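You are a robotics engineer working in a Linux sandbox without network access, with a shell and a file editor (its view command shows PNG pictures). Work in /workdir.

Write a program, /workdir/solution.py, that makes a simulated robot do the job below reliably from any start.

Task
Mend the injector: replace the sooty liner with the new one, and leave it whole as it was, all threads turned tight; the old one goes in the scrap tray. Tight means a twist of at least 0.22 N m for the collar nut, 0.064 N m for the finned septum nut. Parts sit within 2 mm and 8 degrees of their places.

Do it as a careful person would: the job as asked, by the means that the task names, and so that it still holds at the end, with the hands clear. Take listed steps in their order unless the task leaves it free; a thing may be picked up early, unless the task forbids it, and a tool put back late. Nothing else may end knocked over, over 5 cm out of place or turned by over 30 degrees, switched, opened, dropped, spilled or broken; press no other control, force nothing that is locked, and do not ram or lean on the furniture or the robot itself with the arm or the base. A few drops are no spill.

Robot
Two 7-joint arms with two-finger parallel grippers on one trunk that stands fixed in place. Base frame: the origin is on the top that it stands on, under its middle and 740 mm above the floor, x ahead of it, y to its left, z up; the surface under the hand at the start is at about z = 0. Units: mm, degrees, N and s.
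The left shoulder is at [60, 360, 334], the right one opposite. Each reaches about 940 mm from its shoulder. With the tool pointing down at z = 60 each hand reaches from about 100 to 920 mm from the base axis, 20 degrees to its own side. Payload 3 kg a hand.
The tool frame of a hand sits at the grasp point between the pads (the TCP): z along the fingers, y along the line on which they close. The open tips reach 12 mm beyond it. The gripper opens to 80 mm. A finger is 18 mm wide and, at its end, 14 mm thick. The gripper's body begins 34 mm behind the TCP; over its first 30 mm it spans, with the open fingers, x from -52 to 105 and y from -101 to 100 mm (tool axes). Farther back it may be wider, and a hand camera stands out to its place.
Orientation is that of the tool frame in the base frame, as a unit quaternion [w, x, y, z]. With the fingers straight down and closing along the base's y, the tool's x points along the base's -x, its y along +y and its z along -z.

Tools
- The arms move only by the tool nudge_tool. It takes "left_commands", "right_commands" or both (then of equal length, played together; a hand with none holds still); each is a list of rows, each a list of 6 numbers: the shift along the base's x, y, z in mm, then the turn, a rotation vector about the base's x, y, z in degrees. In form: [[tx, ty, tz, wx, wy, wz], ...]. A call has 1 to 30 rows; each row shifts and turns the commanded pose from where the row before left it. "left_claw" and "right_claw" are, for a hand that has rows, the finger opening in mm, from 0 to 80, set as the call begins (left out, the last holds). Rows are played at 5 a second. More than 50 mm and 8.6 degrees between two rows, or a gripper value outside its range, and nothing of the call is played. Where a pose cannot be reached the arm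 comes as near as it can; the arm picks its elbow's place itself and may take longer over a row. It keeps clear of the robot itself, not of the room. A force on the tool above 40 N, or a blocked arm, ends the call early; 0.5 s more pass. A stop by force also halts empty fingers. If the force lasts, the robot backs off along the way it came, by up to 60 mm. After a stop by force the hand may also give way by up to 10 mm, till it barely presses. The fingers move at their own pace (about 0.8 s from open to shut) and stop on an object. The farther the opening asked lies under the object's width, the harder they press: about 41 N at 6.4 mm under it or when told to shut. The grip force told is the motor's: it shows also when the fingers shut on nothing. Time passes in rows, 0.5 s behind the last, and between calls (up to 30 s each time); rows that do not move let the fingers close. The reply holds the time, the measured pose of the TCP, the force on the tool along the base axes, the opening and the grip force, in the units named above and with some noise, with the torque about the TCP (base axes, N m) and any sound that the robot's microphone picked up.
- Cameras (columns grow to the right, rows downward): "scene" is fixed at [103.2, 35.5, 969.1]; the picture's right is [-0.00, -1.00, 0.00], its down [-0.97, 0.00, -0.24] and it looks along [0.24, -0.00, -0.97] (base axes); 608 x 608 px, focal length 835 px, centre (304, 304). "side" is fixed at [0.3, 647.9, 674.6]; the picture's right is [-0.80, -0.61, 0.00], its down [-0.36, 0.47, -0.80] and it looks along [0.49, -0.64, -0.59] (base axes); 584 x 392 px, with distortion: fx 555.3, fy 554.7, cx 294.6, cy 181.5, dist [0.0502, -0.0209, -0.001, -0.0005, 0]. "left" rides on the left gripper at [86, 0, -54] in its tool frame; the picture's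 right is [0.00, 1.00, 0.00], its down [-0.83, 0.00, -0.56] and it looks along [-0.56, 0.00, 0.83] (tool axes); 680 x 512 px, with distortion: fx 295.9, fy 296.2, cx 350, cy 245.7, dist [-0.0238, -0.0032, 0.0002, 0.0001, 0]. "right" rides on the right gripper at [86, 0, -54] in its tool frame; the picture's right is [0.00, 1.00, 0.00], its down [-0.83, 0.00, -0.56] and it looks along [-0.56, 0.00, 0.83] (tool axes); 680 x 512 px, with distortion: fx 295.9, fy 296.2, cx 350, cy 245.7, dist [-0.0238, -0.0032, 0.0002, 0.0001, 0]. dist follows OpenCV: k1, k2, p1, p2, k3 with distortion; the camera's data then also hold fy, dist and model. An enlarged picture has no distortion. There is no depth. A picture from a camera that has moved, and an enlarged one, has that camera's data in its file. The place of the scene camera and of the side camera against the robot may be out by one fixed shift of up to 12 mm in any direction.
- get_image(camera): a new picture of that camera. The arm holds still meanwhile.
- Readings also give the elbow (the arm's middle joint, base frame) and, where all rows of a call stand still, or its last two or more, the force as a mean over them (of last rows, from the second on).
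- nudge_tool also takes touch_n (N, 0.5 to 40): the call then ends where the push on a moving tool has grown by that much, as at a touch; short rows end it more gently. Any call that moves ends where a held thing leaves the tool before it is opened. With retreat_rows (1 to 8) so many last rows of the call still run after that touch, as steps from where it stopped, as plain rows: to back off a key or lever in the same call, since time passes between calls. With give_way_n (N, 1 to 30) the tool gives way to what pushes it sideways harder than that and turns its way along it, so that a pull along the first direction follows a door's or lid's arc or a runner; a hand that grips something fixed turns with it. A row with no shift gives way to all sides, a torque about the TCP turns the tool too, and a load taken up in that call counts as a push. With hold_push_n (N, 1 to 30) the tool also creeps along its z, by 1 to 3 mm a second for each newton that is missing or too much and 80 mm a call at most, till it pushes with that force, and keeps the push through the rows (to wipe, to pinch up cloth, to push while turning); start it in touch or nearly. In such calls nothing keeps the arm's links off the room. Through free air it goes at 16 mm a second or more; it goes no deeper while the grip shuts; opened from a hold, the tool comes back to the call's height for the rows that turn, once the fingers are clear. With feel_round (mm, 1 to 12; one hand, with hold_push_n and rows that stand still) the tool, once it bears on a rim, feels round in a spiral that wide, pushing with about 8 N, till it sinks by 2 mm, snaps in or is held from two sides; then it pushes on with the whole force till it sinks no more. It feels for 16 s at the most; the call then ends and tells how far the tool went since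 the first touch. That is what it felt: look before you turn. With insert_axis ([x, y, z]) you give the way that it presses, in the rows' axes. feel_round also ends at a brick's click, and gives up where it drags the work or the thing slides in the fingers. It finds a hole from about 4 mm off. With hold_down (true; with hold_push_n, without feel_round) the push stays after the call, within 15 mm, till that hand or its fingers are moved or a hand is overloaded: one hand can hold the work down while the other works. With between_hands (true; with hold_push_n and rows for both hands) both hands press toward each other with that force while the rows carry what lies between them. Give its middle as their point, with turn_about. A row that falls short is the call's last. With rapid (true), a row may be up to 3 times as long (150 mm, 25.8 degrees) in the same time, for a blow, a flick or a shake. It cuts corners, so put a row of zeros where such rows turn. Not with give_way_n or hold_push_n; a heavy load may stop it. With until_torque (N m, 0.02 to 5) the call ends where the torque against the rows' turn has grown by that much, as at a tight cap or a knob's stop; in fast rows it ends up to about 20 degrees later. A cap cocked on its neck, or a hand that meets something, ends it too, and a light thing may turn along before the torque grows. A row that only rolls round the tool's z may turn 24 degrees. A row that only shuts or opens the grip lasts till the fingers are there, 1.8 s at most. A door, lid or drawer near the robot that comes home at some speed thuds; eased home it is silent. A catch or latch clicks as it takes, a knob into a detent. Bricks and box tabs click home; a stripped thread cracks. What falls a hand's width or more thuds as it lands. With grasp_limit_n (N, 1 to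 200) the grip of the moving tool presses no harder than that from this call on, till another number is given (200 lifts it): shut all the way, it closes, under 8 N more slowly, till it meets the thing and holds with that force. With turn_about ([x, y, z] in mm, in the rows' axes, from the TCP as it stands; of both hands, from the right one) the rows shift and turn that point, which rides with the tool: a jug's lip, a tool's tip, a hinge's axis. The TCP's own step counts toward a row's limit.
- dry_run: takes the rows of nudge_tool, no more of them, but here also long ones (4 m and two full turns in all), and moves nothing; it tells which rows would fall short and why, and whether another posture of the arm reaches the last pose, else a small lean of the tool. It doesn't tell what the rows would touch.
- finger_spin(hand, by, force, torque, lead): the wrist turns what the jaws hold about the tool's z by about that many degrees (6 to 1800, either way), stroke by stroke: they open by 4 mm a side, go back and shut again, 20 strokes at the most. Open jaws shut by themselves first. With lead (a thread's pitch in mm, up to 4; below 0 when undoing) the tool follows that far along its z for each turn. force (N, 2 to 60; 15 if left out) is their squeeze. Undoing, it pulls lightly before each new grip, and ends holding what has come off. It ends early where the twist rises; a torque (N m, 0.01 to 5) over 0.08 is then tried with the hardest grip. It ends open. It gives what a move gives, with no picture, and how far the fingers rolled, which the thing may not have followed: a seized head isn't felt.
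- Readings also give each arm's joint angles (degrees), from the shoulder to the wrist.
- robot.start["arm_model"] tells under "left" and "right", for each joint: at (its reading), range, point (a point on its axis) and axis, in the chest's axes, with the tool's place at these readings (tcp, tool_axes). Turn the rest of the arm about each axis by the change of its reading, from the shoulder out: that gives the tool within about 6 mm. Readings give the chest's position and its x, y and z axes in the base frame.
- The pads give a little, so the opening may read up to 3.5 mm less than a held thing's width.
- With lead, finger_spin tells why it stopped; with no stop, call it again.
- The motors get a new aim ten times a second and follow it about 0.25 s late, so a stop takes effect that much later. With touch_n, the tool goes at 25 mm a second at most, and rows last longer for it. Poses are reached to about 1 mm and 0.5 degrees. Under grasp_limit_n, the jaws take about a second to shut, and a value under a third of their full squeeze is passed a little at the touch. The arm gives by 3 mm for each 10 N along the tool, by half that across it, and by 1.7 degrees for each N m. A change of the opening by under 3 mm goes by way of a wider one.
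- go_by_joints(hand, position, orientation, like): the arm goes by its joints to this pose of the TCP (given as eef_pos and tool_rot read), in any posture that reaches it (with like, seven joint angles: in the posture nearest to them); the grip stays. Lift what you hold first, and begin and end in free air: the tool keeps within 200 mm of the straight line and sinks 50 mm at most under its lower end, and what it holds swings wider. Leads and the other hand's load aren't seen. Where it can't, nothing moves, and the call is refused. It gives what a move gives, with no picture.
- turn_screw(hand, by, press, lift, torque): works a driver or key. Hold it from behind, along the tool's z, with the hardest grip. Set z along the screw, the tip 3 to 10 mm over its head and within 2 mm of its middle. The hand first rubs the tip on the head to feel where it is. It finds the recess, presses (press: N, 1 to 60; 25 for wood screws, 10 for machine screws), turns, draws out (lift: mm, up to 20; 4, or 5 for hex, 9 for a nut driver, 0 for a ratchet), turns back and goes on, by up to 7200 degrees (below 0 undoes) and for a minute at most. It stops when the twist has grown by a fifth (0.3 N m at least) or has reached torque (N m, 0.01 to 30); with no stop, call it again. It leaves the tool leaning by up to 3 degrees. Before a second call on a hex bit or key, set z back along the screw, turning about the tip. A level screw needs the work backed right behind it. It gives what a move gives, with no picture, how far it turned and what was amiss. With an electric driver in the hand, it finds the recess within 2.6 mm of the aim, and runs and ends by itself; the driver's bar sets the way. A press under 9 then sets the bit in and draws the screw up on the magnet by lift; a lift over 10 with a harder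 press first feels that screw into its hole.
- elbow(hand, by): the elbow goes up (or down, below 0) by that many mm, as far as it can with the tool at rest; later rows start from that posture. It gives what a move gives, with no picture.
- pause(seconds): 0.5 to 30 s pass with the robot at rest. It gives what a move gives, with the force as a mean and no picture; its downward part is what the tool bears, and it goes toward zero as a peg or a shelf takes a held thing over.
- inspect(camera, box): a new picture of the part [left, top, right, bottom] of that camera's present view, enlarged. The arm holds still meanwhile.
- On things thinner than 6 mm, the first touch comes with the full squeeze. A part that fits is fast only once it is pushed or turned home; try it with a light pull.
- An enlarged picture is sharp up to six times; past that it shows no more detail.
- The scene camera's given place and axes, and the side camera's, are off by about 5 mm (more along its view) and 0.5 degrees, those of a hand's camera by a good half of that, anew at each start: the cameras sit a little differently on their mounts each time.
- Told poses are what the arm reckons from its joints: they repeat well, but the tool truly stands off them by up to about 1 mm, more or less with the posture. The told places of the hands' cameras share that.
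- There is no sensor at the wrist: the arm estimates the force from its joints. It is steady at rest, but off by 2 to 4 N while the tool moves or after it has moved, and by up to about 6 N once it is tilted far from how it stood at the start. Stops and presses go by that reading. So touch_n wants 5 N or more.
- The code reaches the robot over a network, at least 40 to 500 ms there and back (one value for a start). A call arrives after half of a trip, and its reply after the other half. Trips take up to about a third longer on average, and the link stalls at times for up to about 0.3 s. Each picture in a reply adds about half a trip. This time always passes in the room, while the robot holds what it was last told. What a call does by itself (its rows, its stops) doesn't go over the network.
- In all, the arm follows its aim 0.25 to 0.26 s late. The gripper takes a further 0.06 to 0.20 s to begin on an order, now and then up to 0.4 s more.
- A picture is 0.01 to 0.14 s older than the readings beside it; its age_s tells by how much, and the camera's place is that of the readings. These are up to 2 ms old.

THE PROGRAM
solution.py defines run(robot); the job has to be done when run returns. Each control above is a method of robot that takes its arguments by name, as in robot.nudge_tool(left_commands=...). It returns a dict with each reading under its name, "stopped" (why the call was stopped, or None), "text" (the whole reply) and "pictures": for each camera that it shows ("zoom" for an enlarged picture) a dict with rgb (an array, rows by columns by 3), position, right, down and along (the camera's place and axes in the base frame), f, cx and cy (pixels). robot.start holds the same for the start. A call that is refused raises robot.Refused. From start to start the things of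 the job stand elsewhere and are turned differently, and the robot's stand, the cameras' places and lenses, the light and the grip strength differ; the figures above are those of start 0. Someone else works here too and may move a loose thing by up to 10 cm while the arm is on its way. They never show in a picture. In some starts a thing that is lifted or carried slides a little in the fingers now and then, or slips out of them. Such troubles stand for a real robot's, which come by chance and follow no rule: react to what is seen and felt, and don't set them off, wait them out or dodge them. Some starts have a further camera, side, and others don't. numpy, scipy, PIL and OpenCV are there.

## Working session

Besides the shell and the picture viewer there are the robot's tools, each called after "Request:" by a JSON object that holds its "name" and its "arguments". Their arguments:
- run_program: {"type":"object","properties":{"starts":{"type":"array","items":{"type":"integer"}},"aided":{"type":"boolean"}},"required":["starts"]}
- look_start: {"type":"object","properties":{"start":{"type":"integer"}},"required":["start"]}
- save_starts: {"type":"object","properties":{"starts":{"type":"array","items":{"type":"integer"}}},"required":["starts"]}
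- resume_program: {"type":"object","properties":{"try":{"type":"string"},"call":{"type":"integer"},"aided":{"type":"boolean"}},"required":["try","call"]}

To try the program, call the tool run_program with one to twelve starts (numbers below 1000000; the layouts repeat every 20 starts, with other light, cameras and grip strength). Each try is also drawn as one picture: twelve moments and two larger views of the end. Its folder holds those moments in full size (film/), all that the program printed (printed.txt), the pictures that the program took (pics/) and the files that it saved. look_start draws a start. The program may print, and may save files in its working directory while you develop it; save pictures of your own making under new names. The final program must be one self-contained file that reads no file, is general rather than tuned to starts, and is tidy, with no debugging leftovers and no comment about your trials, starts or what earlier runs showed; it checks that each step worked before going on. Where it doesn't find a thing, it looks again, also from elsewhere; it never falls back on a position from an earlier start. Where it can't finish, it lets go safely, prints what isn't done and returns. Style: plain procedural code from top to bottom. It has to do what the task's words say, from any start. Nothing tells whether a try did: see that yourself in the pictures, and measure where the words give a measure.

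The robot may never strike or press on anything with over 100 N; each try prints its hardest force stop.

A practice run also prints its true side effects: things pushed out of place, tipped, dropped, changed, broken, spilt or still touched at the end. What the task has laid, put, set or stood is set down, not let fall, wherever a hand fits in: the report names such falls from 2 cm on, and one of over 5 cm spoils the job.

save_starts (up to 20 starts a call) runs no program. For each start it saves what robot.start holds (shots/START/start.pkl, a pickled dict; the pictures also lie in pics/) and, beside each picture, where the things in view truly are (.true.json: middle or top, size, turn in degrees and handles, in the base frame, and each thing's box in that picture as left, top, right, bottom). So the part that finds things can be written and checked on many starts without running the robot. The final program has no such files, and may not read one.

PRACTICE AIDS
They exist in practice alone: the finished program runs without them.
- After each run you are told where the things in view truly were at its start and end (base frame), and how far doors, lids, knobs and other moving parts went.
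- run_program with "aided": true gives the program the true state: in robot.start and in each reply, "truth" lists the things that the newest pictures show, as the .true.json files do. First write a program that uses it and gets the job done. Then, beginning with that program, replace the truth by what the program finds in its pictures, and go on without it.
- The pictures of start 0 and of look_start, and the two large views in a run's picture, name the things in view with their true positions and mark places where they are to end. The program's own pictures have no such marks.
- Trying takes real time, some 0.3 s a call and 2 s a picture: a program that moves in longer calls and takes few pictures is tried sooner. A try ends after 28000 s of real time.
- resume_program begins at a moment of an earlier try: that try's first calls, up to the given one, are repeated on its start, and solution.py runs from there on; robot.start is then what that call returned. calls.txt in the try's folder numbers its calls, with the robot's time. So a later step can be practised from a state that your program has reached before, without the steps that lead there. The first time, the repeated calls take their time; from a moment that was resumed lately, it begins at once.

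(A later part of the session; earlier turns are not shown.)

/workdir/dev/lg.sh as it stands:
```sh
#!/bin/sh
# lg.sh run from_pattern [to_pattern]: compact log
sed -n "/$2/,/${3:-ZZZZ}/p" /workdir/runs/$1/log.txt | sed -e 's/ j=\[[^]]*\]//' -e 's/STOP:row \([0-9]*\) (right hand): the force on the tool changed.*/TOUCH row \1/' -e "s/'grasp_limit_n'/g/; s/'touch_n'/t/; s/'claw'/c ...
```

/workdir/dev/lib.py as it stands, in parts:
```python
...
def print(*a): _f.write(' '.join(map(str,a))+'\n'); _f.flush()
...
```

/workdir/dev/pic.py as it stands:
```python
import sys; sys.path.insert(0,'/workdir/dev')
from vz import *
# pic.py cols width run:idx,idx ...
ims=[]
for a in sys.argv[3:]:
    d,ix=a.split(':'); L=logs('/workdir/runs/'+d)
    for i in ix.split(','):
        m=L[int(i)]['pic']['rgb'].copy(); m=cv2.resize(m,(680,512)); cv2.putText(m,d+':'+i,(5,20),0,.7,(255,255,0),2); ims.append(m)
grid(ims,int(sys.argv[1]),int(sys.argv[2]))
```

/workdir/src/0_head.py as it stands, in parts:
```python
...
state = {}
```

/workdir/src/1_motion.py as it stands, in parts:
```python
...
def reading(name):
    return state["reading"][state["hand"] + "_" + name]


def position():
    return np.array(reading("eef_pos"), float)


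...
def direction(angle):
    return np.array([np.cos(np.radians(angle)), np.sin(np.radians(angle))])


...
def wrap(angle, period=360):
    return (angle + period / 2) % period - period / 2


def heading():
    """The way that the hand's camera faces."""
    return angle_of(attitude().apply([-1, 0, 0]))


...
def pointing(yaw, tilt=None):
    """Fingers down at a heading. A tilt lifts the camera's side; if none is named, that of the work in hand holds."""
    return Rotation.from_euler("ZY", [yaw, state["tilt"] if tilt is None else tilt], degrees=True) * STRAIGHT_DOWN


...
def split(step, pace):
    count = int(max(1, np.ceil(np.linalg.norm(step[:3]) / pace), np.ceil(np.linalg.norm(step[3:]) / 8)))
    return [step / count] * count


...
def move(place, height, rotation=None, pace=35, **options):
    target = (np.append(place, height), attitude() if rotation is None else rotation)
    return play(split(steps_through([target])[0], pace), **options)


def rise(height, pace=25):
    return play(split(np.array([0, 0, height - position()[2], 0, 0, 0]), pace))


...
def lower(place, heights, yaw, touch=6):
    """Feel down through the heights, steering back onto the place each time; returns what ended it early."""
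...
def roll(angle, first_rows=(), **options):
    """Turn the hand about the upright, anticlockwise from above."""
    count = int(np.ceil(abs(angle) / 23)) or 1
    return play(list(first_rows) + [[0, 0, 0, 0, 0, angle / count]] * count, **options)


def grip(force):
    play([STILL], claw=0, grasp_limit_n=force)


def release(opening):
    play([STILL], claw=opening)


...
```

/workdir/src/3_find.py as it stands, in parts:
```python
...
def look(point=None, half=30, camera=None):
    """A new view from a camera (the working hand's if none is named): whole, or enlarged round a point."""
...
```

View /workdir/runs/022_start400/film.png

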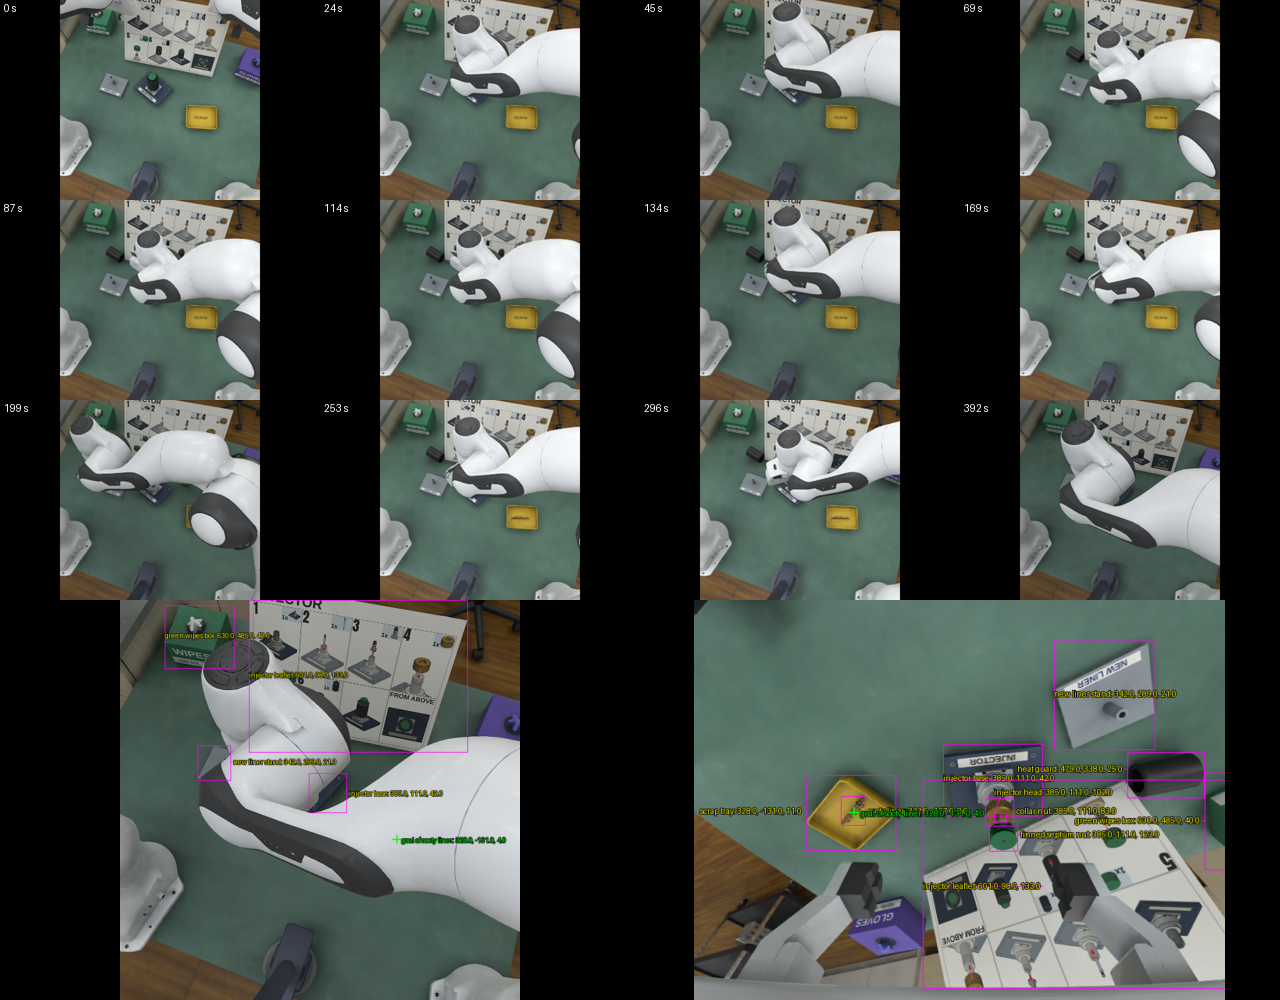

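```bash
cd /workdir && for s in 400 408; do echo == $s; W=220 dev/lg.sh 022_start$s "> take_head_off" "> scrap_old" | head -42; done; python3 dev/pic.py 3 520 022_start400:10,13,15 022_start408:9,12,14; ls runs/022_start400/film runs/022_start400
```

```text
== 400
> take_head_off
 #41 t=55.8 [0.0,0.0,57.0,0.0] -> p=[260.2,109.8,191.1] y=41.9 F=[0.8,-0.4,-2.2] Tz=-0.09 o=75.5 g=0.0  
 #42 t=57.7 [141.9,24.9,-0.1,13.4] -> p=[403.0,135.1,191.0] y=55.3 F=[0.4,1.0,-0.5] Tz=-0.02 o=75.5 g=0.0  
 #43 pic13 right [0,0,680,512]
 < find_plate view injector [385.0,110.0] 150 = ([385.0,110.0],69.00)
 #44 pic14 right [258,129,446,270]
 < find_opening view nut [385.0,110.0] 131 15 = [384.83,110.0]
 > feel_nut [384.83,110.0] 55.35
  #45 t=60.4 [-18.2,-25.1,-38.0,0.1]{c: 48} -> p=[385.3,110.1,153.0] y=55.1 F=[-0.1,-0.6,0.9] Tz=-0.03 o=47.7 g=0.0  
  #46 t=63.0 [-0.5,-0.1,-40.0,0.2]{t: 6} -> p=[383.4,110.4,113.1] y=55.5 F=[0.6,-0.4,0.1] Tz=0.09 o=47.7 g=0.0  
  #47 t=64.2 [1.4,-0.4,-7.1,-0.2]{t: 6} -> p=[385.2,110.1,106.1] y=55.5 F=[0.3,0.4,-0.7] Tz=-0.02 o=47.7 g=0.0  
  #48 t=65.9 [-0.4,-0.1,-14.1,-0.2]{t: 6} -> p=[384.8,110.2,96.5] y=55.2 F=[-0.2,-0.6,0.9] Tz=0.07 o=47.7 g=0.1 TOUCH row 3
 < feel_nut = 96.50
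 #49 t=66.9 [0.0,0.0,1.6,0.0] -> p=[384.8,110.2,98.0] y=55.2 F=[0.2,0.3,-1.1] Tz=0.05 o=47.7 g=0.1  
 > stroke 55.35 -70 -30 45 33
  #50 t=68.7 [0.0,0.0,0.0,-69.8] -> p=[384.4,110.2,97.9] y=-15.1 F=[-0.1,0.3,-0.9] Tz=-0.03 o=47.7 g=0.0  
  #51 t=70.6 [0.0,0.0,0.0,0.0]{g: 45,c: 0} -> p=[385.1,110.6,97.9] y=-14.7 F=[2.3,1.0,-0.7] Tz=0.01 o=33.2 g=29.3  
  #52 t=72.0 [0.0,0.0,0.0,40.0] -> p=[385.1,111.3,98.0] y=25.3 F=[2.7,5.0,-1.0] Tz=-0.12 o=33.2 g=29.3  
  #53 t=73.9 [0.0,0.0,0.0,0.0]{c: 42} -> p=[385.1,111.3,98.0] y=25.3 F=[0.6,0.0,0.1] Tz=-0.01 o=42.2 g=0.1  
 > stroke 55.35 -72 166 16 33
  #54 t=75.2 [0.0,0.0,0.0,-41.9] -> p=[384.5,109.9,98.0] y=-16.8 F=[0.3,0.9,0.6] Tz=0.07 o=42.2 g=0.0  
  #55 t=77.4 [0.0,0.0,0.0,0.0]{g: 16,c: 0} -> p=[384.7,110.4,98.1] y=-16.6 F=[-0.2,3.3,-0.6] Tz=-0.06 o=33.4 g=17.5  
  #56 t=80.4 [0.0,0.0,0.0,238.0] -> p=[383.2,110.3,98.9] y=-138.5 F=[-2.7,1.0,2.3] Tz=-0.01 o=33.4 g=17.2  
  #57 t=82.1 [0.0,0.0,0.0,0.0]{c: 42} -> p=[383.2,110.2,98.8] y=-138.7 F=[0.4,-0.3,-0.2] Tz=-0.05 o=42.5 g=0.1  
 > stroke 55.35 -72 166 16 33
  #58 t=85.3 [0.0,0.0,0.0,-238.0] -> p=[385.3,109.5,97.9] y=-16.8 F=[0.4,0.6,0.9] Tz=-0.14 o=42.5 g=0.0  
  #59 t=87.0 [0.0,0.0,0.0,0.0]{g: 16,c: 0} -> p=[385.4,110.2,97.8] y=-16.4 F=[2.2,1.9,-0.6] Tz=-0.14 o=33.7 g=13.5  
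  #60 t=90.6 [0.0,0.0,0.0,238.0] -> p=[383.2,110.0,98.8] y=-138.6 F=[-4.6,-1.1,3.0] Tz=-0.15 o=33.4 g=16.9  
  #61 t=92.8 [0.0,0.0,0.0,0.0]{c: 42} -> p=[383.1,110.0,98.8] y=-138.7 F=[0.1,0.2,-1.5] Tz=-0.11 o=41.6 g=0.1  
 > stroke 55.35 -72 166 16 33
  #62 t=95.9 [0.0,0.0,0.0,-238.0] -> p=[385.0,109.7,97.5] y=-16.8 F=[1.0,0.2,-0.4] Tz=-0.07 o=41.6 g=0.0  
  #63 t=97.4 [0.0,0.0,0.0,0.0]{g: 16,c: 0} -> p=[384.9,110.4,98.7] y=-16.3 F=[-0.1,0.2,1.9] Tz=-0.03 o=33.7 g=13.7  
  #64 t=100.5 [0.0,0.0,0.0,238.0] -> p=[383.3,110.2,99.4] y=-138.4 F=[-1.0,-0.3,2.4] Tz=-0.02 o=33.7 g=13.9  
  #65 t=101.9 [0.0,0.0,0.0,0.0]{c: 42} -> p=[384.7,109.6,98.2] y=-138.4 F=[0.3,-0.4,-1.1] Tz=-0.08 o=41.8 g=0.1  
 > stroke 55.35 -72 166 16 33
  #66 t=105.0 [0.0,0.0,0.0,-238.2] -> p=[385.5,109.8,98.5] y=-17.0 F=[0.4,-0.3,-0.4] Tz=-0.04 o=41.8 g=0.0  
  #67 t=106.4 [0.0,0.0,0.0,0.0]{g: 16,c: 0} -> p=[385.0,110.3,98.1] y=-16.8 F=[1.1,-0.5,-1.0] Tz=-0.08 o=33.7 g=14.3  
  #68 t=109.5 [0.0,0.0,0.0,238.0] -> p=[383.6,110.2,98.9] y=-138.2 F=[-2.6,0.0,2.1] Tz=-0.17 o=33.7 g=14.3  
  #69 t=110.8 [0.0,0.0,0.0,0.0]{c: 42} -> p=[384.8,110.1,98.0] y=-138.5 F=[0.5,0.0,-0.7] Tz=-0.08 o=41.8 g=0.1  
 > stroke 55.35 -72 166 16 33
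  #70 t=113.8 [0.0,0.0,0.0,-238.1] -> p=[385.7,109.7,98.3] y=-17.1 F=[1.2,-0.4,-0.5] Tz=0.07 o=41.8 g=0.1  
  #71 t=115.4 [0.0,0.0,0.0,0.0]{g: 16,c: 0} -> p=[385.1,110.4,98.2] y=-16.7 F=[1.0,2.7,0.3] Tz=0.05 o=33.7 g=14.4  
== 408
> take_head_off
 #39 t=45.5 [0.0,0.0,57.0,0.0] -> p=[420.5,99.5,191.6] y=101.8 F=[0.9,-0.7,-0.4] Tz=-0.04 o=75.1 g=0.2  
 #40 t=47.2 [-121.5,-8.0,-0.6,-39.7] -> p=[298.4,91.4,191.3] y=62.1 F=[0.7,-0.8,-0.9] Tz=0.14 o=75.1 g=0.1  
 #41 pic12 right [0,0,680,512]
 < find_plate view injector [285.0,65.0] 150 = ([285.0,65.0],30.00)
 #42 pic13 right [255,132,442,273]
 < find_opening view nut [285.0,65.0] 131 15 = [284.73,64.72]
 > feel_nut [284.73,64.72] 62.12
  #43 t=48.8 [-13.7,-26.7,-38.3,0.0]{c: 48} -> p=[284.8,65.4,152.6] y=62.4 F=[0.1,0.6,0.4] Tz=0.09 o=48.2 g=0.0  
  #44 t=51.0 [-0.1,-0.7,-39.6,-0.3]{t: 6} -> p=[284.8,64.5,112.9] y=62.4 F=[0.7,0.9,1.3] Tz=0.21 o=48.2 g=0.1  
  #45 t=52.0 [-0.1,0.2,-6.9,-0.3]{t: 6} -> p=[285.0,64.5,106.0] y=61.8 F=[0.2,-0.9,2.5] Tz=0.14 o=48.2 g=0.1  
  #46 t=53.4 [-0.3,0.2,-14.0,0.3]{t: 6} -> p=[284.7,64.8,96.8] y=61.8 F=[0.0,-0.9,1.6] Tz=0.16 o=48.2 g=0.1 TOUCH row 3
 < feel_nut = 96.80
 #47 t=54.2 [0.0,0.0,1.6,0.0] -> p=[284.8,64.6,98.6] y=61.8 F=[0.5,-0.7,0.4] Tz=0.19 o=48.2 g=0.0  
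 > stroke 62.12 -70 -30 45 33
  #48 t=55.6 [0.0,0.0,0.0,-69.7] -> p=[284.9,65.4,98.0] y=-8.1 F=[-0.5,-0.1,-0.4] Tz=0.09 o=48.2 g=0.0  
  #49 t=57.6 [0.0,0.0,0.0,0.0]{g: 45,c: 0} -> p=[285.2,64.8,97.9] y=-7.9 F=[0.5,0.4,-0.1] Tz=0.14 o=33.1 g=30.2  
  #50 t=58.6 [0.0,0.0,0.0,40.0] -> p=[284.9,65.7,98.0] y=32.6 F=[0.4,3.1,-1.3] Tz=0.15 o=33.1 g=29.7  
  #51 t=60.4 [0.0,0.0,0.0,0.0]{c: 42} -> p=[284.8,64.7,97.8] y=32.2 F=[-0.1,0.2,-0.5] Tz=0.02 o=42.0 g=0.1  
 > stroke 62.12 -72 166 16 33
  #52 t=61.4 [0.0,0.0,0.0,-42.0] -> p=[284.1,64.2,98.6] y=-10.2 F=[0.6,-1.0,-0.3] Tz=0.07 o=42.0 g=0.1  
  #53 t=62.8 [0.0,0.0,0.0,0.0]{g: 16,c: 0} -> p=[284.5,65.0,98.2] y=-9.9 F=[1.5,-0.7,-0.4] Tz=-0.04 o=33.1 g=14.0  
  #54 t=65.6 [0.0,0.0,0.0,238.0] -> p=[283.6,65.1,99.6] y=-131.3 F=[-3.9,-1.7,3.0] Tz=0.08 o=32.6 g=14.7  
  #55 t=67.3 [0.0,0.0,0.0,0.0]{c: 42} -> p=[283.6,65.1,99.5] y=-131.2 F=[0.3,-0.5,-0.8] Tz=0.01 o=41.8 g=0.1  
 > stroke 62.12 -72 166 16 33
  #56 t=70.1 [0.0,0.0,0.0,-238.7] -> p=[285.5,65.0,98.1] y=-10.8 F=[-0.2,0.3,0.1] Tz=0.24 o=41.8 g=0.1  
  #57 t=71.5 [0.0,0.0,0.0,0.0]{g: 16,c: 0} -> p=[284.3,65.1,97.8] y=-10.3 F=[1.1,0.1,0.6] Tz=0.08 o=32.6 g=14.7  
  #58 t=74.3 [0.0,0.0,0.0,238.0] -> p=[283.2,64.6,99.0] y=-132.0 F=[-2.6,-2.1,2.2] Tz=0.12 o=32.6 g=15.0  
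  #59 t=76.2 [0.0,0.0,0.0,0.0]{c: 42} -> p=[283.2,64.6,99.0] y=-131.9 F=[0.5,0.1,-1.2] Tz=0.11 o=41.8 g=0.0  
 > stroke 62.12 -72 166 16 33
  #60 t=79.0 [0.0,0.0,0.0,-237.9] -> p=[284.4,64.9,98.1] y=-10.9 F=[1.2,0.7,0.0] Tz=0.18 o=41.8 g=0.1  
  #61 t=80.5 [0.0,0.0,0.0,0.0]{g: 16,c: 0} -> p=[284.3,64.7,98.1] y=-10.3 F=[1.0,0.3,0.3] Tz=0.09 o=32.9 g=14.0  
  #62 t=83.3 [0.0,0.0,0.0,238.0] -> p=[283.4,64.8,98.9] y=-131.8 F=[-3.0,-2.4,2.5] Tz=-0.07 o=32.6 g=14.1  
  #63 t=85.0 [0.0,0.0,0.0,0.0]{c: 42} -> p=[283.4,64.8,98.9] y=-131.7 F=[0.2,-0.2,-0.1] Tz=0.13 o=41.8 g=0.1  
 > stroke 62.12 -72 166 16 33
  #64 t=87.8 [0.0,0.0,0.0,-238.1] -> p=[284.7,64.3,98.0] y=-11.1 F=[-0.3,-0.8,0.1] Tz=0.2 o=41.8 g=0.0  
  #65 t=89.2 [0.0,0.0,0.0,0.0]{g: 16,c: 0} -> p=[284.6,64.7,98.0] y=-10.3 F=[-0.2,-0.2,-0.1] Tz=0.25 o=32.9 g=14.4  
  #66 t=92.1 [0.0,0.0,0.0,238.0] -> p=[283.5,64.6,99.1] y=-131.8 F=[-4.3,-1.7,2.2] Tz=0.06 o=32.6 g=14.4  
  #67 t=93.5 [0.0,0.0,0.0,0.0]{c: 42} -> p=[283.6,64.6,99.1] y=-131.6 F=[-0.2,-0.8,-0.4] Tz=0.02 o=41.8 g=0.0  
 > stroke 62.12 -72 166 16 33
  #68 t=96.3 [0.0,0.0,0.0,-238.3] -> p=[284.4,65.0,97.9] y=-11.1 F=[0.5,-0.4,-0.1] Tz=0.02 o=41.8 g=0.2  
  #69 t=97.7 [0.0,0.0,0.0,0.0]{g: 16,c: 0} -> p=[284.8,64.8,97.9] y=-10.8 F=[0.4,-0.3,0.4] Tz=-0.14 o=32.9 g=14.5  
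runs/022_start400:
calls.txt
film
film.png
log.pkl
log.txt
pics
printed.txt
solution.py
states.pkl

runs/022_start400/film:
00_0s.png
01_24s.png
02_45s.png
03_69s.png
04_87s.png
05_114s.png
06_134s.png
07_169s.png
08_199s.png
09_253s.png
10_296s.png
11_392s.png
```

View /workdir/pics/a.png

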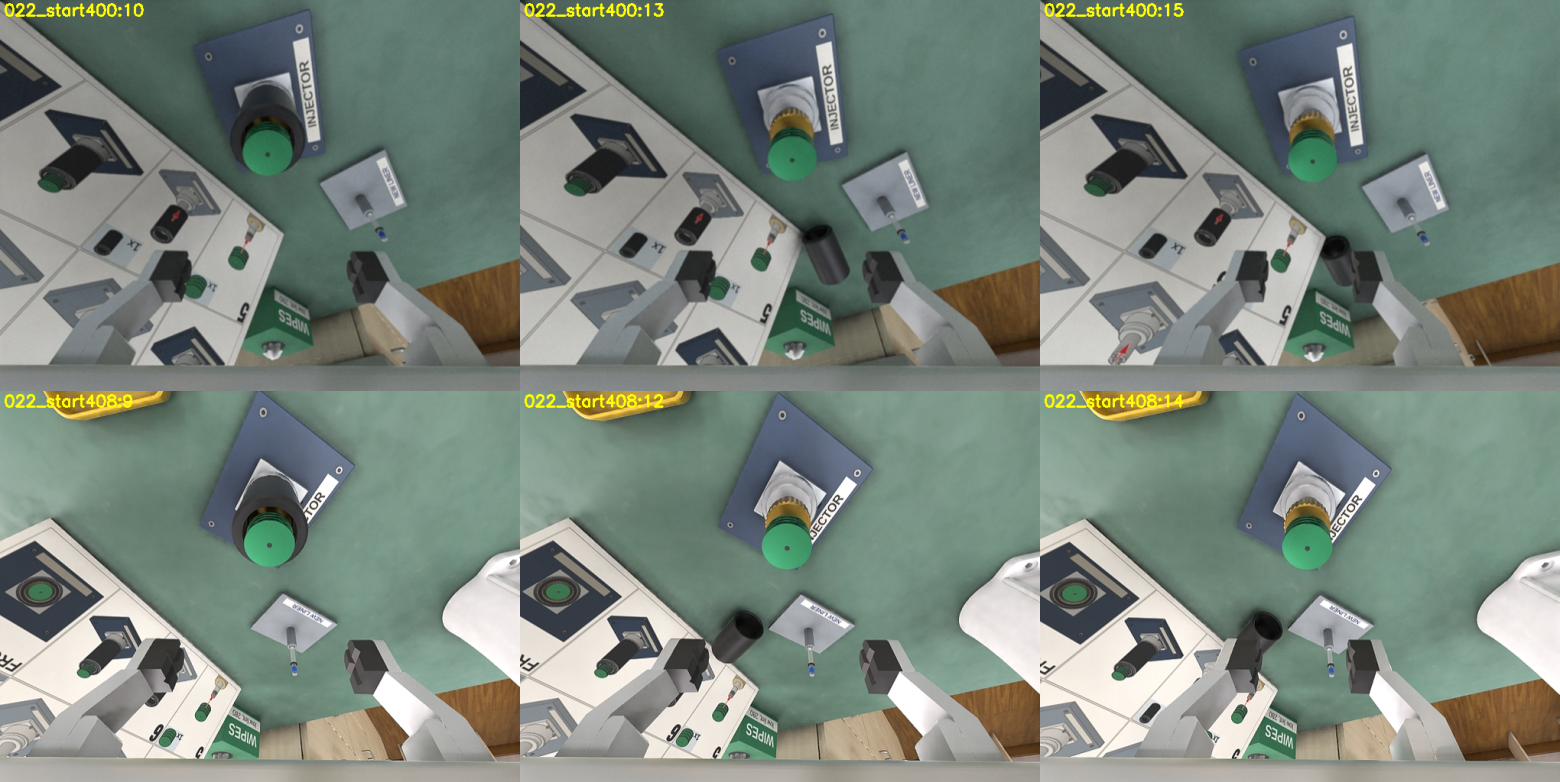

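View /workdir/runs/022_start408/film.png

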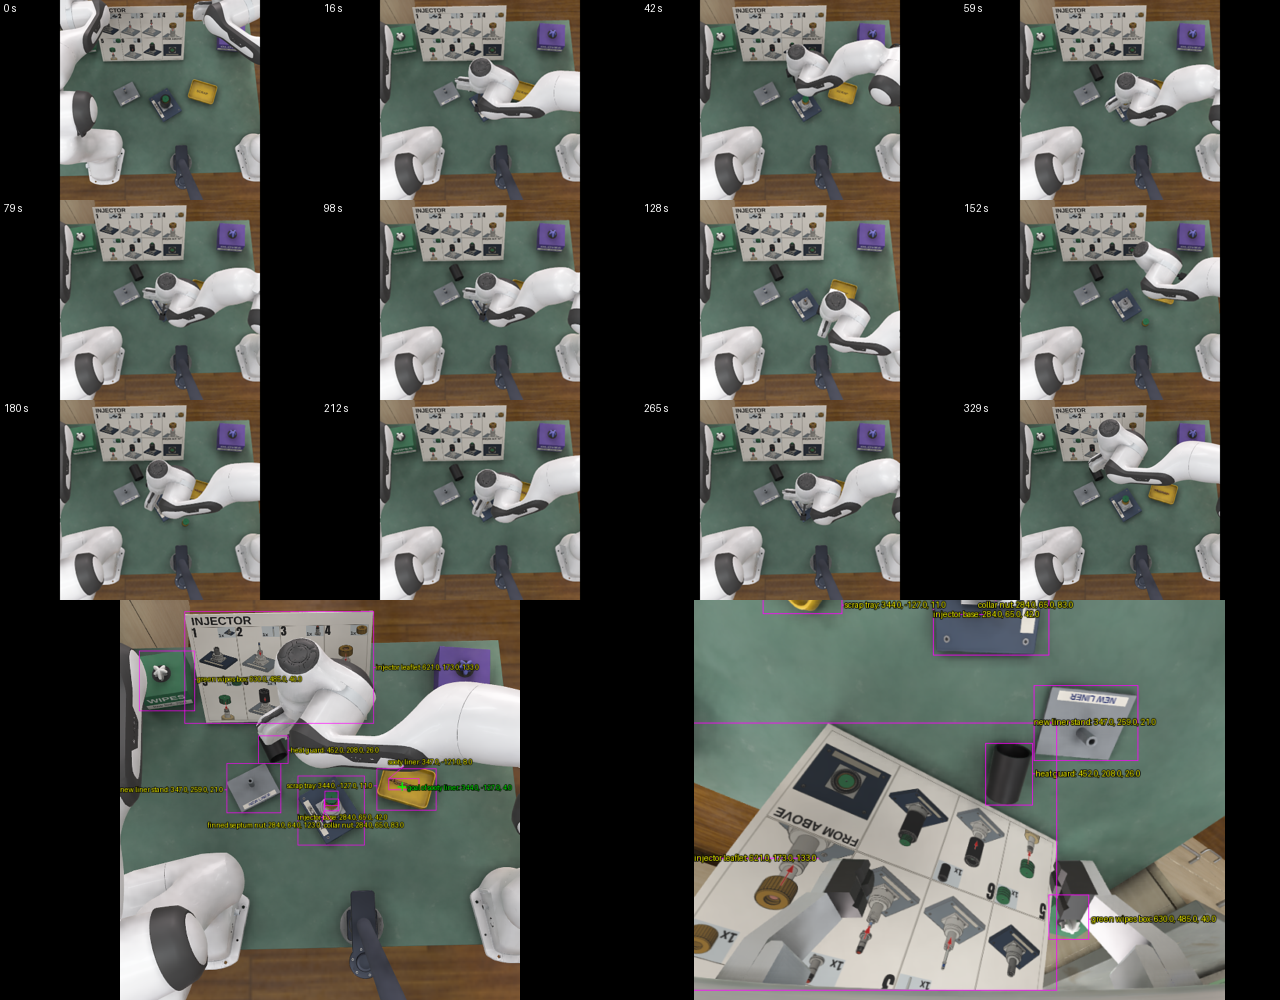

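```bash
cd /workdir && cat > dev/x5.py <<'EOF'
def tr(tag):
    r=state['robot'].get_image(camera='right'); _N[0]+=1
    T=[t for t in r.get('truth',[]) if t['name']=='heat guard']
    print(tag,r.get('t'),[{k:t[k] for k in t if k in('centre','top','size','yaw')} for t in T])
def x5():
    tr('touch'); release(75); tr('open'); print([l for l in state['reading']['text'].split('\n') if 'heard' in l])
    for k in range(5):
        rise(position()[2]+14); tr('up%d'%k)
EOF
python3 dev/r.py 022_start400 38 '[x5]' dev/x5.py; sed -n 30,45p runs/022_start400/calls.txt | cut -c1-200
```

```text
resume 022_start400 38
30 34.8 s nudge_tool
31 39.1 s nudge_tool
32 40.2 s nudge_tool
33 41.2 s nudge_tool
34 43.1 s nudge_tool
35 45.3 s nudge_tool
36 46.9 s nudge_tool
37 49.0 s nudge_tool
38 51.8 s nudge_tool
39 53.0 s nudge_tool
40 54.6 s nudge_tool
41 55.8 s nudge_tool
42 57.7 s nudge_tool
43 58.1 s inspect
44 58.9 s inspect
45 60.4 s nudge_tool
```

Request:
{"name": "resume_program", "arguments": {"try": "022_start400", "call": 38, "aided": true}}

```text
start 400: the program ran to its end; ended at 64 s after 14 calls; force stops 0; side effects: inlet guard is still touched; inlet guard does not stay where it was left; picture: runs/023_start400/film.png
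truly, at the start (base frame, mm): injector base middle [385.0, 111.0, 42.0], turned -110.0 degrees; liner middle [348.0, 290.0, 47.0], turned -90.0 degrees; injector head middle [385.0, 111.0, 102.0], turned -110.0 degrees; collar nut middle [385.0, 111.0, 83.0], turned -110.0 degrees; finned septum nut middle [385.0, 111.0, 123.0], turned -110.0 degrees; heat guard middle [385.0, 111.0, 77.0], turned -110.0 degrees; scrap tray top [327.0, -129.0, 4.0], turned -74.0 degrees; injector leaflet middle [601.0, 98.0, 133.0], turned -83.0 degrees; purple glove carton middle [630.0, -285.0, 35.0], turned -96.0 degrees; new liner stand middle [340.0, 290.0, 21.0], turned -90.0 degrees; scrap tray middle [327.0, -129.0, 11.0], turned -74.0 degrees; green wipes box middle [630.0, 485.0, 40.0], turned -82.0 degrees
truly, at the end (base frame, mm): injector base middle [385.0, 111.0, 42.0], turned -110.0 degrees; liner middle [348.0, 290.0, 47.0], turned -90.0 degrees; injector head middle [385.0, 111.0, 102.0], turned -110.0 degrees; collar nut middle [385.0, 111.0, 83.0], turned -110.0 degrees; finned septum nut middle [385.0, 111.0, 123.0], turned -110.0 degrees; heat guard middle [268.0, 102.0, 234.0], turned -124.0 degrees; scrap tray top [327.0, -129.0, 4.0], turned -74.0 degrees; new liner stand middle [340.0, 290.0, 21.0], turned -90.0 degrees; scrap tray middle [327.0, -129.0, 11.0], turned -74.0 degrees; injector leaflet middle [601.0, 98.0, 133.0], turned -83.0 degrees; green wipes box middle [630.0, 485.0, 40.0], turned -82.0 degrees
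touch None [{'centre': [261.0, 112.0, 37.0], 'size': [51.0, 50.0, 74.0], 'yaw': -124.0}]
open None [{'centre': [268.0, 102.0, 38.0], 'size': [51.0, 50.0, 74.0], 'yaw': -124.0}]
[]
up0 None [{'centre': [268.0, 102.0, 52.0], 'size': [51.0, 50.0, 74.0], 'yaw': -124.0}]
up1 None [{'centre': [267.0, 103.0, 66.0], 'size': [51.0, 50.0, 74.0], 'yaw': -124.0}]
up2 None [{'centre': [268.0, 103.0, 80.0], 'size': [51.0, 50.0, 74.0], 'yaw': -124.0}]
up3 None [{'centre': [268.0, 102.0, 94.0], 'size': [51.0, 50.0, 74.0], 'yaw': -124.0}]
up4 None [{'centre': [268.0, 102.0, 108.0], 'size': [51.0, 50.0, 74.0], 'yaw': -124.0}]
The injector is mended.
```

```bash
cd /workdir && ls runs/023_start400/pics | head -30; python3 - <<'EOF'
import cv2,glob,numpy as np
f=sorted(glob.glob('/workdir/runs/023_start400/pics/*right.png'))
print(f)
ims=[cv2.imread(x) for x in f]
ims=[cv2.resize(m,(680,512)) for m in ims][:4]
cv2.imwrite('/workdir/pics/a.png',np.vstack([np.hstack(ims[:2]),np.hstack(ims[2:4])]))
EOF
```

```text
048_right.json
048_right.png
050_right.json
050_right.png
052_right.json
052_right.png
054_right.json
054_right.png
057_right.json
057_right.png
059_right.json
059_right.png
061_right.json
061_right.png
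['/workdir/runs/023_start400/pics/048_right.png', '/workdir/runs/023_start400/pics/050_right.png', '/workdir/runs/023_start400/pics/052_right.png', '/workdir/runs/023_start400/pics/054_right.png', '/workdir/runs/023_start400/pics/057_right.png', '/workdir/runs/023_start400/pics/059_right.png', '/workdir/runs/023_start400/pics/061_right.png']
```

View /workdir/pics/a.png

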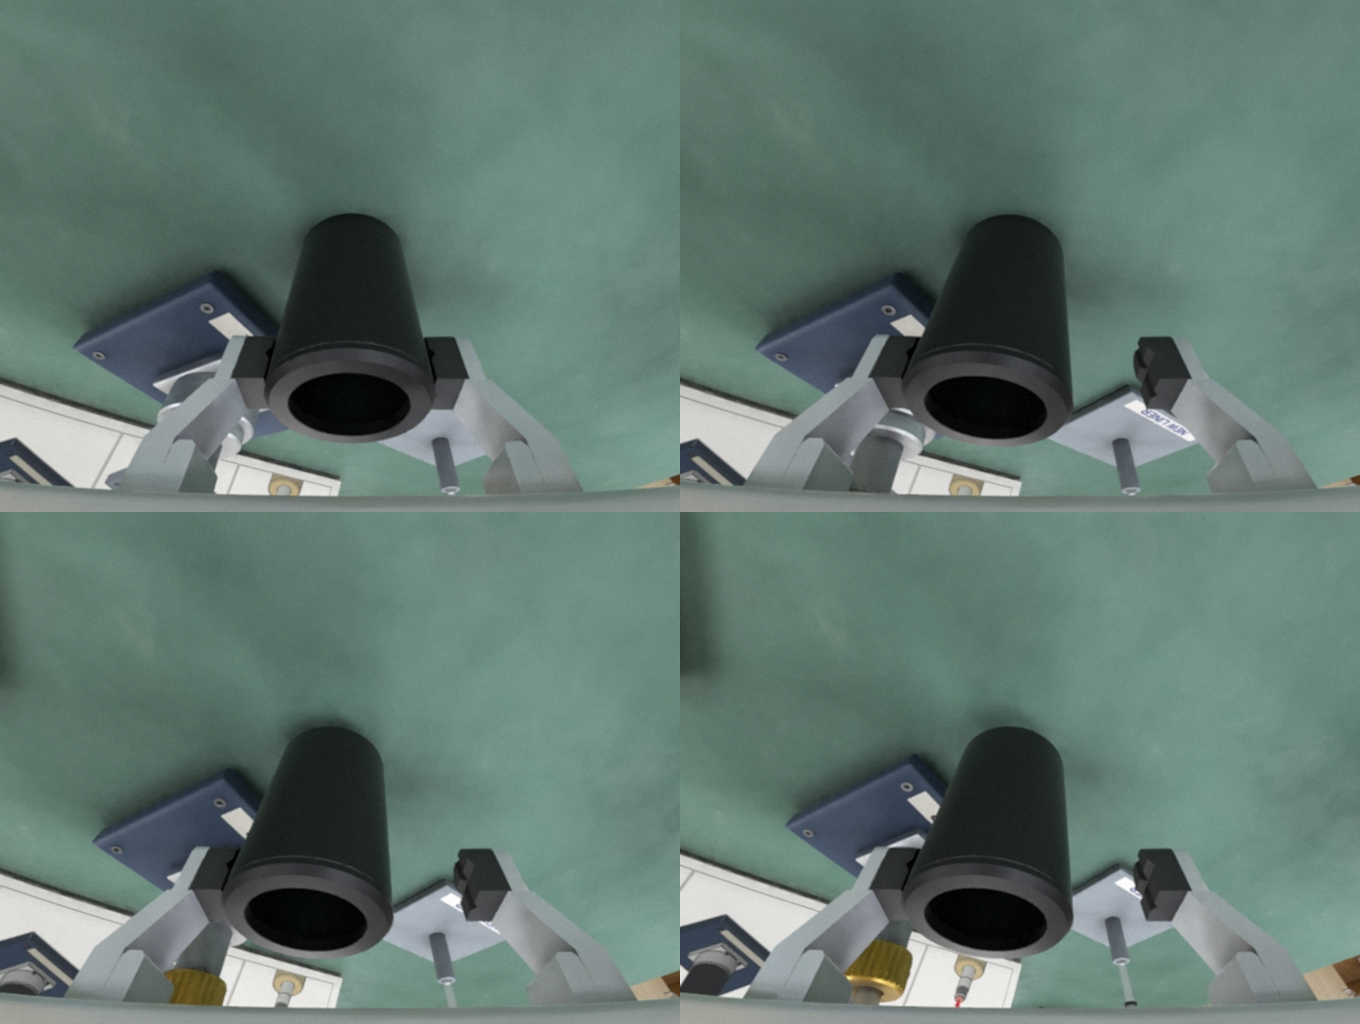

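```bash
cd /workdir && cat > dev/x5.py <<'EOF'
def tru():
    r=state['robot'].get_image(camera='right'); _N[0]+=1
    T=[t for t in r.get('truth',[]) if t['name']=='heat guard']
    return np.array(T[0]['centre']),T[0].get('yaw')
def off():
    c,y=tru(); return round(float((c[:2]-position()[:2])@direction(heading()+90)),1),c[2],y
def x5():
    y0=heading(); release(75); print('open',off())
    grip(5); release(75); print('regrip 5',off())
    grip(5); roll(6); release(75); print('regrip 5 roll',off())
    if abs(off()[0])>5:
        roll(-20); print('roll open',off()); roll(20); print('roll back',off())
    out=[]
    for k in range(24):
        c,y=tru()
        if abs(c[2]-37)>2: print('lost',c); break
        move(c[:2],64,pointing(heading()+2)); grip(25); o=reading('opening'); rel=(heading()-tru()[1])%360; release(66); d=off()
        out.append('%.0f:%.1f:%.0f'%(rel,o,d[0]))
    print(' '.join(out))
EOF
python3 dev/r.py 022_start400 38 '[x5]' dev/x5.py
python3 - <<'EOF'
import glob,re
for d in sorted(glob.glob('/workdir/runs/0[12]*')):
    try: L=open(d+'/log.txt').read()
    except: continue
    m=re.search(r'> take \[[^]]*\] 104 ([-\d.]+) 50 25.*?o=([\d.]+) g=([12]\d\.\d)(.*?)\n',L,re.S)
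    p=re.findall(r'find_plate view injector .*? = \(\[[^]]*\],([-\d.]+)\)',L)
    if m and p: print(d[-13:],'rel %.1f'%((float(m.group(1))-float(p[min(2,len(p)-1)]))%90),m.group(2),m.group(3),m.group(4)[:20],'SLIP'*L.count('held thing left'))
EOF
```

```text
resume 022_start400 38
ns/013_start0 rel 76.3 50.6 24.8    
ns/013_start5 rel 5.5 50.5 23.2   ['heard: pop'] 
ns/013_start8 rel 32.3 50.3 25.1    
ns/014_start0 rel 76.3 50.6 24.6    
ns/014_start1 rel 45.8 50.5 25.6   ['heard: pop'] SLIP
ns/014_start5 rel 5.5 50.5 23.1   ['heard: pop'] 
ns/014_start8 rel 32.3 50.3 25.2    
s/017_start11 rel 8.4 50.7 21.5    
/017_start113 rel 81.5 50.5 21.9   ['heard: pop'] 
/017_start119 rel 55.6 50.5 24.5    
s/017_start12 rel 54.5 50.8 23.0    
s/017_start13 rel 82.9 50.5 21.8    
s/017_start16 rel 80.3 50.8 23.0    
ns/017_start2 rel 89.6 49.7 24.5    
ns/017_start3 rel 60.0 50.2 21.8   ['heard: pop'] 
ns/017_start4 rel 25.3 50.8 21.7    
ns/017_start6 rel 14.5 50.6 26.0    
ns/017_start7 rel 88.6 49.8 21.5    
ns/017_start9 rel 81.3 50.4 21.0    
/019_start201 rel 45.9 50.5 21.5    
/019_start204 rel 24.1 50.8 25.2   ['heard: pop'] 
/019_start206 rel 13.4 50.6 25.5    
/019_start210 rel 28.8 50.6 20.1   ['heard: pop'] 
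/019_start211 rel 8.7 50.6 22.0   ['heard: pop'] 
/019_start212 rel 54.5 50.5 23.0   ['heard: pop'] 
/019_start213 rel 82.9 50.6 21.9   ['heard: pop'] 
/019_start214 rel 31.2 50.3 21.7    
/019_start215 rel 56.7 50.6 21.1   ['heard: pop'] 
/019_start216 rel 80.4 50.7 23.2   ['heard: pop'] SLIP
/019_start217 rel 10.1 50.8 23.9    
/019_start218 rel 27.5 50.8 25.3    
/021_start300 rel 76.5 50.7 22.3   ['heard: pop'] 
/021_start301 rel 46.0 50.5 25.6    
/021_start302 rel 0.6 49.6 24.5    SLIP
/021_start303 rel 61.0 50.0 25.1   ['heard: pop'] 
/021_start304 rel 24.0 50.8 24.1   ['heard: pop'] SLIP
/021_start305 rel 5.6 50.4 25.1    
/021_start307 rel 88.5 49.7 22.2   ['heard: pop'] 
/021_start308 rel 31.1 50.4 22.5   ['heard: pop'] 
/021_start309 rel 82.2 50.6 21.2   ['heard: pop'] 
/021_start312 rel 54.5 50.8 22.0    
/021_start314 rel 31.3 50.2 20.5    
/021_start319 rel 55.4 50.7 22.6   ['heard: pop'] 
/022_start400 rel 76.4 50.6 23.0    
/022_start401 rel 45.9 50.6 20.3   ['heard: pop'] 
/022_start402 rel 89.7 49.7 21.4    
/022_start403 rel 60.9 50.2 24.5   ['heard: pop'] SLIP
/022_start405 rel 5.3 50.6 23.5   ['heard: pop'] 
/022_start407 rel 88.7 49.7 25.4    SLIP
/022_start408 rel 32.1 50.2 23.9    
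/022_start409 rel 82.2 50.5 21.8    
/022_start411 rel 8.4 50.7 22.3   ['heard: pop'] 
/022_start413 rel 81.7 50.6 21.7   ['heard: pop'] 
/022_start416 rel 80.2 50.7 21.5   ['heard: pop'] SLIP
/022_start419 rel 55.5 50.4 23.7   ['heard: pop'] SLIP
```

Request:
{"name": "resume_program", "arguments": {"try": "022_start400", "call": 38, "aided": true}}

```text
start 400: the program ran to its end; ended at 202 s after 155 calls; force stops 0; side effects: none; picture: runs/024_start400/film.png
truly, at the start (base frame, mm): injector base middle [385.0, 111.0, 42.0], turned -110.0 degrees; liner middle [348.0, 290.0, 47.0], turned -90.0 degrees; injector head middle [385.0, 111.0, 102.0], turned -110.0 degrees; collar nut middle [385.0, 111.0, 83.0], turned -110.0 degrees; finned septum nut middle [385.0, 111.0, 123.0], turned -110.0 degrees; heat guard middle [385.0, 111.0, 77.0], turned -110.0 degrees; scrap tray top [327.0, -129.0, 4.0], turned -74.0 degrees; injector leaflet middle [601.0, 98.0, 133.0], turned -83.0 degrees; purple glove carton middle [630.0, -285.0, 35.0], turned -96.0 degrees; new liner stand middle [340.0, 290.0, 21.0], turned -90.0 degrees; scrap tray middle [327.0, -129.0, 11.0], turned -74.0 degrees; green wipes box middle [630.0, 485.0, 40.0], turned -82.0 degrees
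truly, at the end (base frame, mm): injector base middle [385.0, 111.0, 42.0], turned -110.0 degrees; liner middle [348.0, 290.0, 47.0], turned -90.0 degrees; injector head middle [385.0, 111.0, 102.0], turned -110.0 degrees; collar nut middle [385.0, 111.0, 83.0], turned -110.0 degrees; finned septum nut middle [385.0, 111.0, 123.0], turned -110.0 degrees; heat guard middle [262.0, 111.0, 37.0], turned -118.0 degrees; scrap tray top [327.0, -129.0, 4.0], turned -74.0 degrees; new liner stand middle [340.0, 290.0, 21.0], turned -90.0 degrees; scrap tray middle [327.0, -129.0, 11.0], turned -74.0 degrees; injector leaflet middle [601.0, 98.0, 133.0], turned -83.0 degrees; green wipes box middle [630.0, 485.0, 40.0], turned -82.0 degrees
open (-11.1, np.float64(38.0), -124.0)
regrip 5 (-0.4, np.float64(37.0), -123.0)
regrip 5 roll (0.3, np.float64(37.0), -117.0)
168:50.6:4 170:50.6:-2 172:50.6:-0 174:50.4:0 176:50.2:0 178:49.7:0 180:49.5:-0 182:49.7:0 184:50.2:-0 186:50.4:0 188:50.6:0 190:50.6:-1 192:50.6:-0 194:50.6:-0 196:50.6:0 198:50.6:-1 200:50.4:-0 202:50.2:-0 204:49.7:0 206:49.5:-0 208:49.9:-0 210:50.2:-1 212:50.4:-0 214:50.6:-0
The injector is mended.
```

```bash
cd /workdir && cat > dev/x5.py <<'EOF'
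def tru():
    r=state['robot'].get_image(camera='right'); _N[0]+=1
    T=[t for t in r.get('truth',[]) if t['name']=='heat guard']
    return np.array(T[0]['centre']),T[0].get('yaw')
def off():
    c,y=tru(); return round(float((c[:2]-position()[:2])@direction(heading()+90)),1),int(c[2]),y
def x5():
    grip(4); print(reading('opening'),reading('gripper_force')); release(75); print('eased',off()); look()
    out=[]
    for ease in (0,1):
      for k in range(14):
        c,y=tru()
        if abs(c[2]-37)>2: print('lost',c); break
        move(c[:2],64,pointing(y+163+0.7*k+(0 if abs(wrap(y+165-heading()))<90 else 180))); grip(25); o=reading('opening'); rel=(heading()-tru()[1])%360
        rise(70); lower(position()[:2],[58],heading())
        if ease: grip(4)
        release(66); d=off()
        if abs(d[0])>3: look(); grip(4); release(66); d=(d[0],off()[0])
        else: d=d[0]
        out.append('%.0f:%s'%(rel,d))
      out.append('\n')
    print(' '.join(out))
EOF
python3 dev/r.py 022_start400 38 '[x5]' dev/x5.py
```

```text
resume 022_start400 38
```

Request:
{"name": "resume_program", "arguments": {"try": "022_start400", "call": 38, "aided": true}}

```text
start 400: the program ran to its end; ended at 315 s after 247 calls; force stops 0; side effects: none; picture: runs/025_start400/film.png
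truly, at the start (base frame, mm): injector base middle [385.0, 111.0, 42.0], turned -110.0 degrees; liner middle [348.0, 290.0, 47.0], turned -90.0 degrees; injector head middle [385.0, 111.0, 102.0], turned -110.0 degrees; collar nut middle [385.0, 111.0, 83.0], turned -110.0 degrees; finned septum nut middle [385.0, 111.0, 123.0], turned -110.0 degrees; heat guard middle [385.0, 111.0, 77.0], turned -110.0 degrees; scrap tray top [327.0, -129.0, 4.0], turned -74.0 degrees; injector leaflet middle [601.0, 98.0, 133.0], turned -83.0 degrees; purple glove carton middle [630.0, -285.0, 35.0], turned -96.0 degrees; new liner stand middle [340.0, 290.0, 21.0], turned -90.0 degrees; scrap tray middle [327.0, -129.0, 11.0], turned -74.0 degrees; green wipes box middle [630.0, 485.0, 40.0], turned -82.0 degrees
truly, at the end (base frame, mm): injector base middle [385.0, 111.0, 42.0], turned -110.0 degrees; liner middle [348.0, 290.0, 47.0], turned -90.0 degrees; injector head middle [385.0, 111.0, 102.0], turned -110.0 degrees; collar nut middle [385.0, 111.0, 83.0], turned -110.0 degrees; finned septum nut middle [385.0, 111.0, 123.0], turned -110.0 degrees; heat guard middle [268.0, 109.0, 37.0], turned -128.0 degrees; scrap tray top [327.0, -129.0, 4.0], turned -74.0 degrees; new liner stand middle [340.0, 290.0, 21.0], turned -90.0 degrees; scrap tray middle [327.0, -129.0, 11.0], turned -74.0 degrees; injector leaflet middle [601.0, 98.0, 133.0], turned -83.0 degrees; green wipes box middle [630.0, 485.0, 40.0], turned -82.0 degrees
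50.6 3.5
eased (-10.3, 38, -124.0)
166:1.2 164:0.1 164:-0.0 165:-0.4 166:0.6 167:0.2 167:0.5 168:0.1 168:0.0 169:0.7 170:(7.3, -0.1) 171:0.1 171:-0.2 172:0.3 
 163:0.9 164:-0.1 164:-0.4 165:-0.0 166:0.2 166:0.4 167:-0.2 168:0.4 168:-0.3 169:0.5 170:0.2 171:-0.1 171:0.3 172:0.3 

The injector is mended.
```

```bash
cd /workdir
grep -h "heat guard" runs/021_*/printed.txt | cut -c1-170; W=200 dev/lg.sh 022_start419 "> take_guard_off" | grep -n "held thing" | cut -c1-200; python3 dev/pic.py 4 480 021_start303:11,12,13,14 021_start305:11,12,13,14 021_start312:11,12,13,14 021_start314:11,12,13,14
```

```text
heat guard u=1.18 [250.0, 90.0] ['heard: thud'] {'centre': [249.0, 90.0, 37.0], 'size': [51.0, 50.0, 74.0], 'yaw': -110.0}
heat guard u=0.97 [376.0, 60.0] ['heard: thud'] {'centre': [349.0, 57.0, 37.0], 'size': [51.0, 50.0, 74.0], 'yaw': -70.0}
heat guard u=0.36 [320.0, 52.0] [] {'centre': [276.0, 74.0, 78.0], 'size': [51.0, 50.0, 74.0], 'yaw': -116.0}
heat guard u=1.39 [210.0, 60.0] [] {'centre': [244.0, 120.0, 26.0], 'size': [51.0, 50.0, 74.0], 'yaw': -38.0}
heat guard u=1.40 [220.0, -20.0] [] {'centre': [350.0, -13.0, 78.0], 'size': [51.0, 50.0, 74.0], 'yaw': -65.0}
heat guard u=0.19 [312.0, -54.0] ['heard: thud'] {'centre': [246.0, 33.0, 26.0], 'size': [51.0, 50.0, 74.0], 'yaw': 36.0}
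heat guard u=0.85 [398.0, 255.0] ['heard: thud'] {'centre': [378.0, 487.0, 26.0], 'size': [51.0, 50.0, 74.0], 'yaw': 156.0}
heat guard u=1.33 [420.0, 100.0] [] {'centre': [565.0, -184.0, 26.0], 'size': [51.0, 50.0, 74.0], 'yaw': -48.0}
heat guard u=0.83 [221.0, 108.0] ['heard: thud'] {'centre': [236.0, 104.0, 37.0], 'size': [51.0, 50.0, 74.0], 'yaw': -112.0}
heat guard u=0.37 [295.0, -34.0] [] {'centre': [88.0, -35.0, 26.0], 'size': [51.0, 50.0, 74.0], 'yaw': 91.0}
heat guard u=0.44 [278.0, 40.0] [] {'centre': [363.0, -47.0, 26.0], 'size': [51.0, 50.0, 74.0], 'yaw': -129.0}
heat guard u=1.01 [260.0, 60.0] ['heard: thud'] {'centre': [260.0, 61.0, 37.0], 'size': [51.0, 50.0, 74.0], 'yaw': -94.0}
20: #33 t=43.4 [0.0,0.0,103.2,0.0] -> p=[379.7,43.2,205.6] y=52.0 F=[-0.7,-2.6,0.2] Tz=0.1 o=16.4 g=0.1 STOP:row 7 (right hand): the held thing left the tool; the commanded pose is now the 
```

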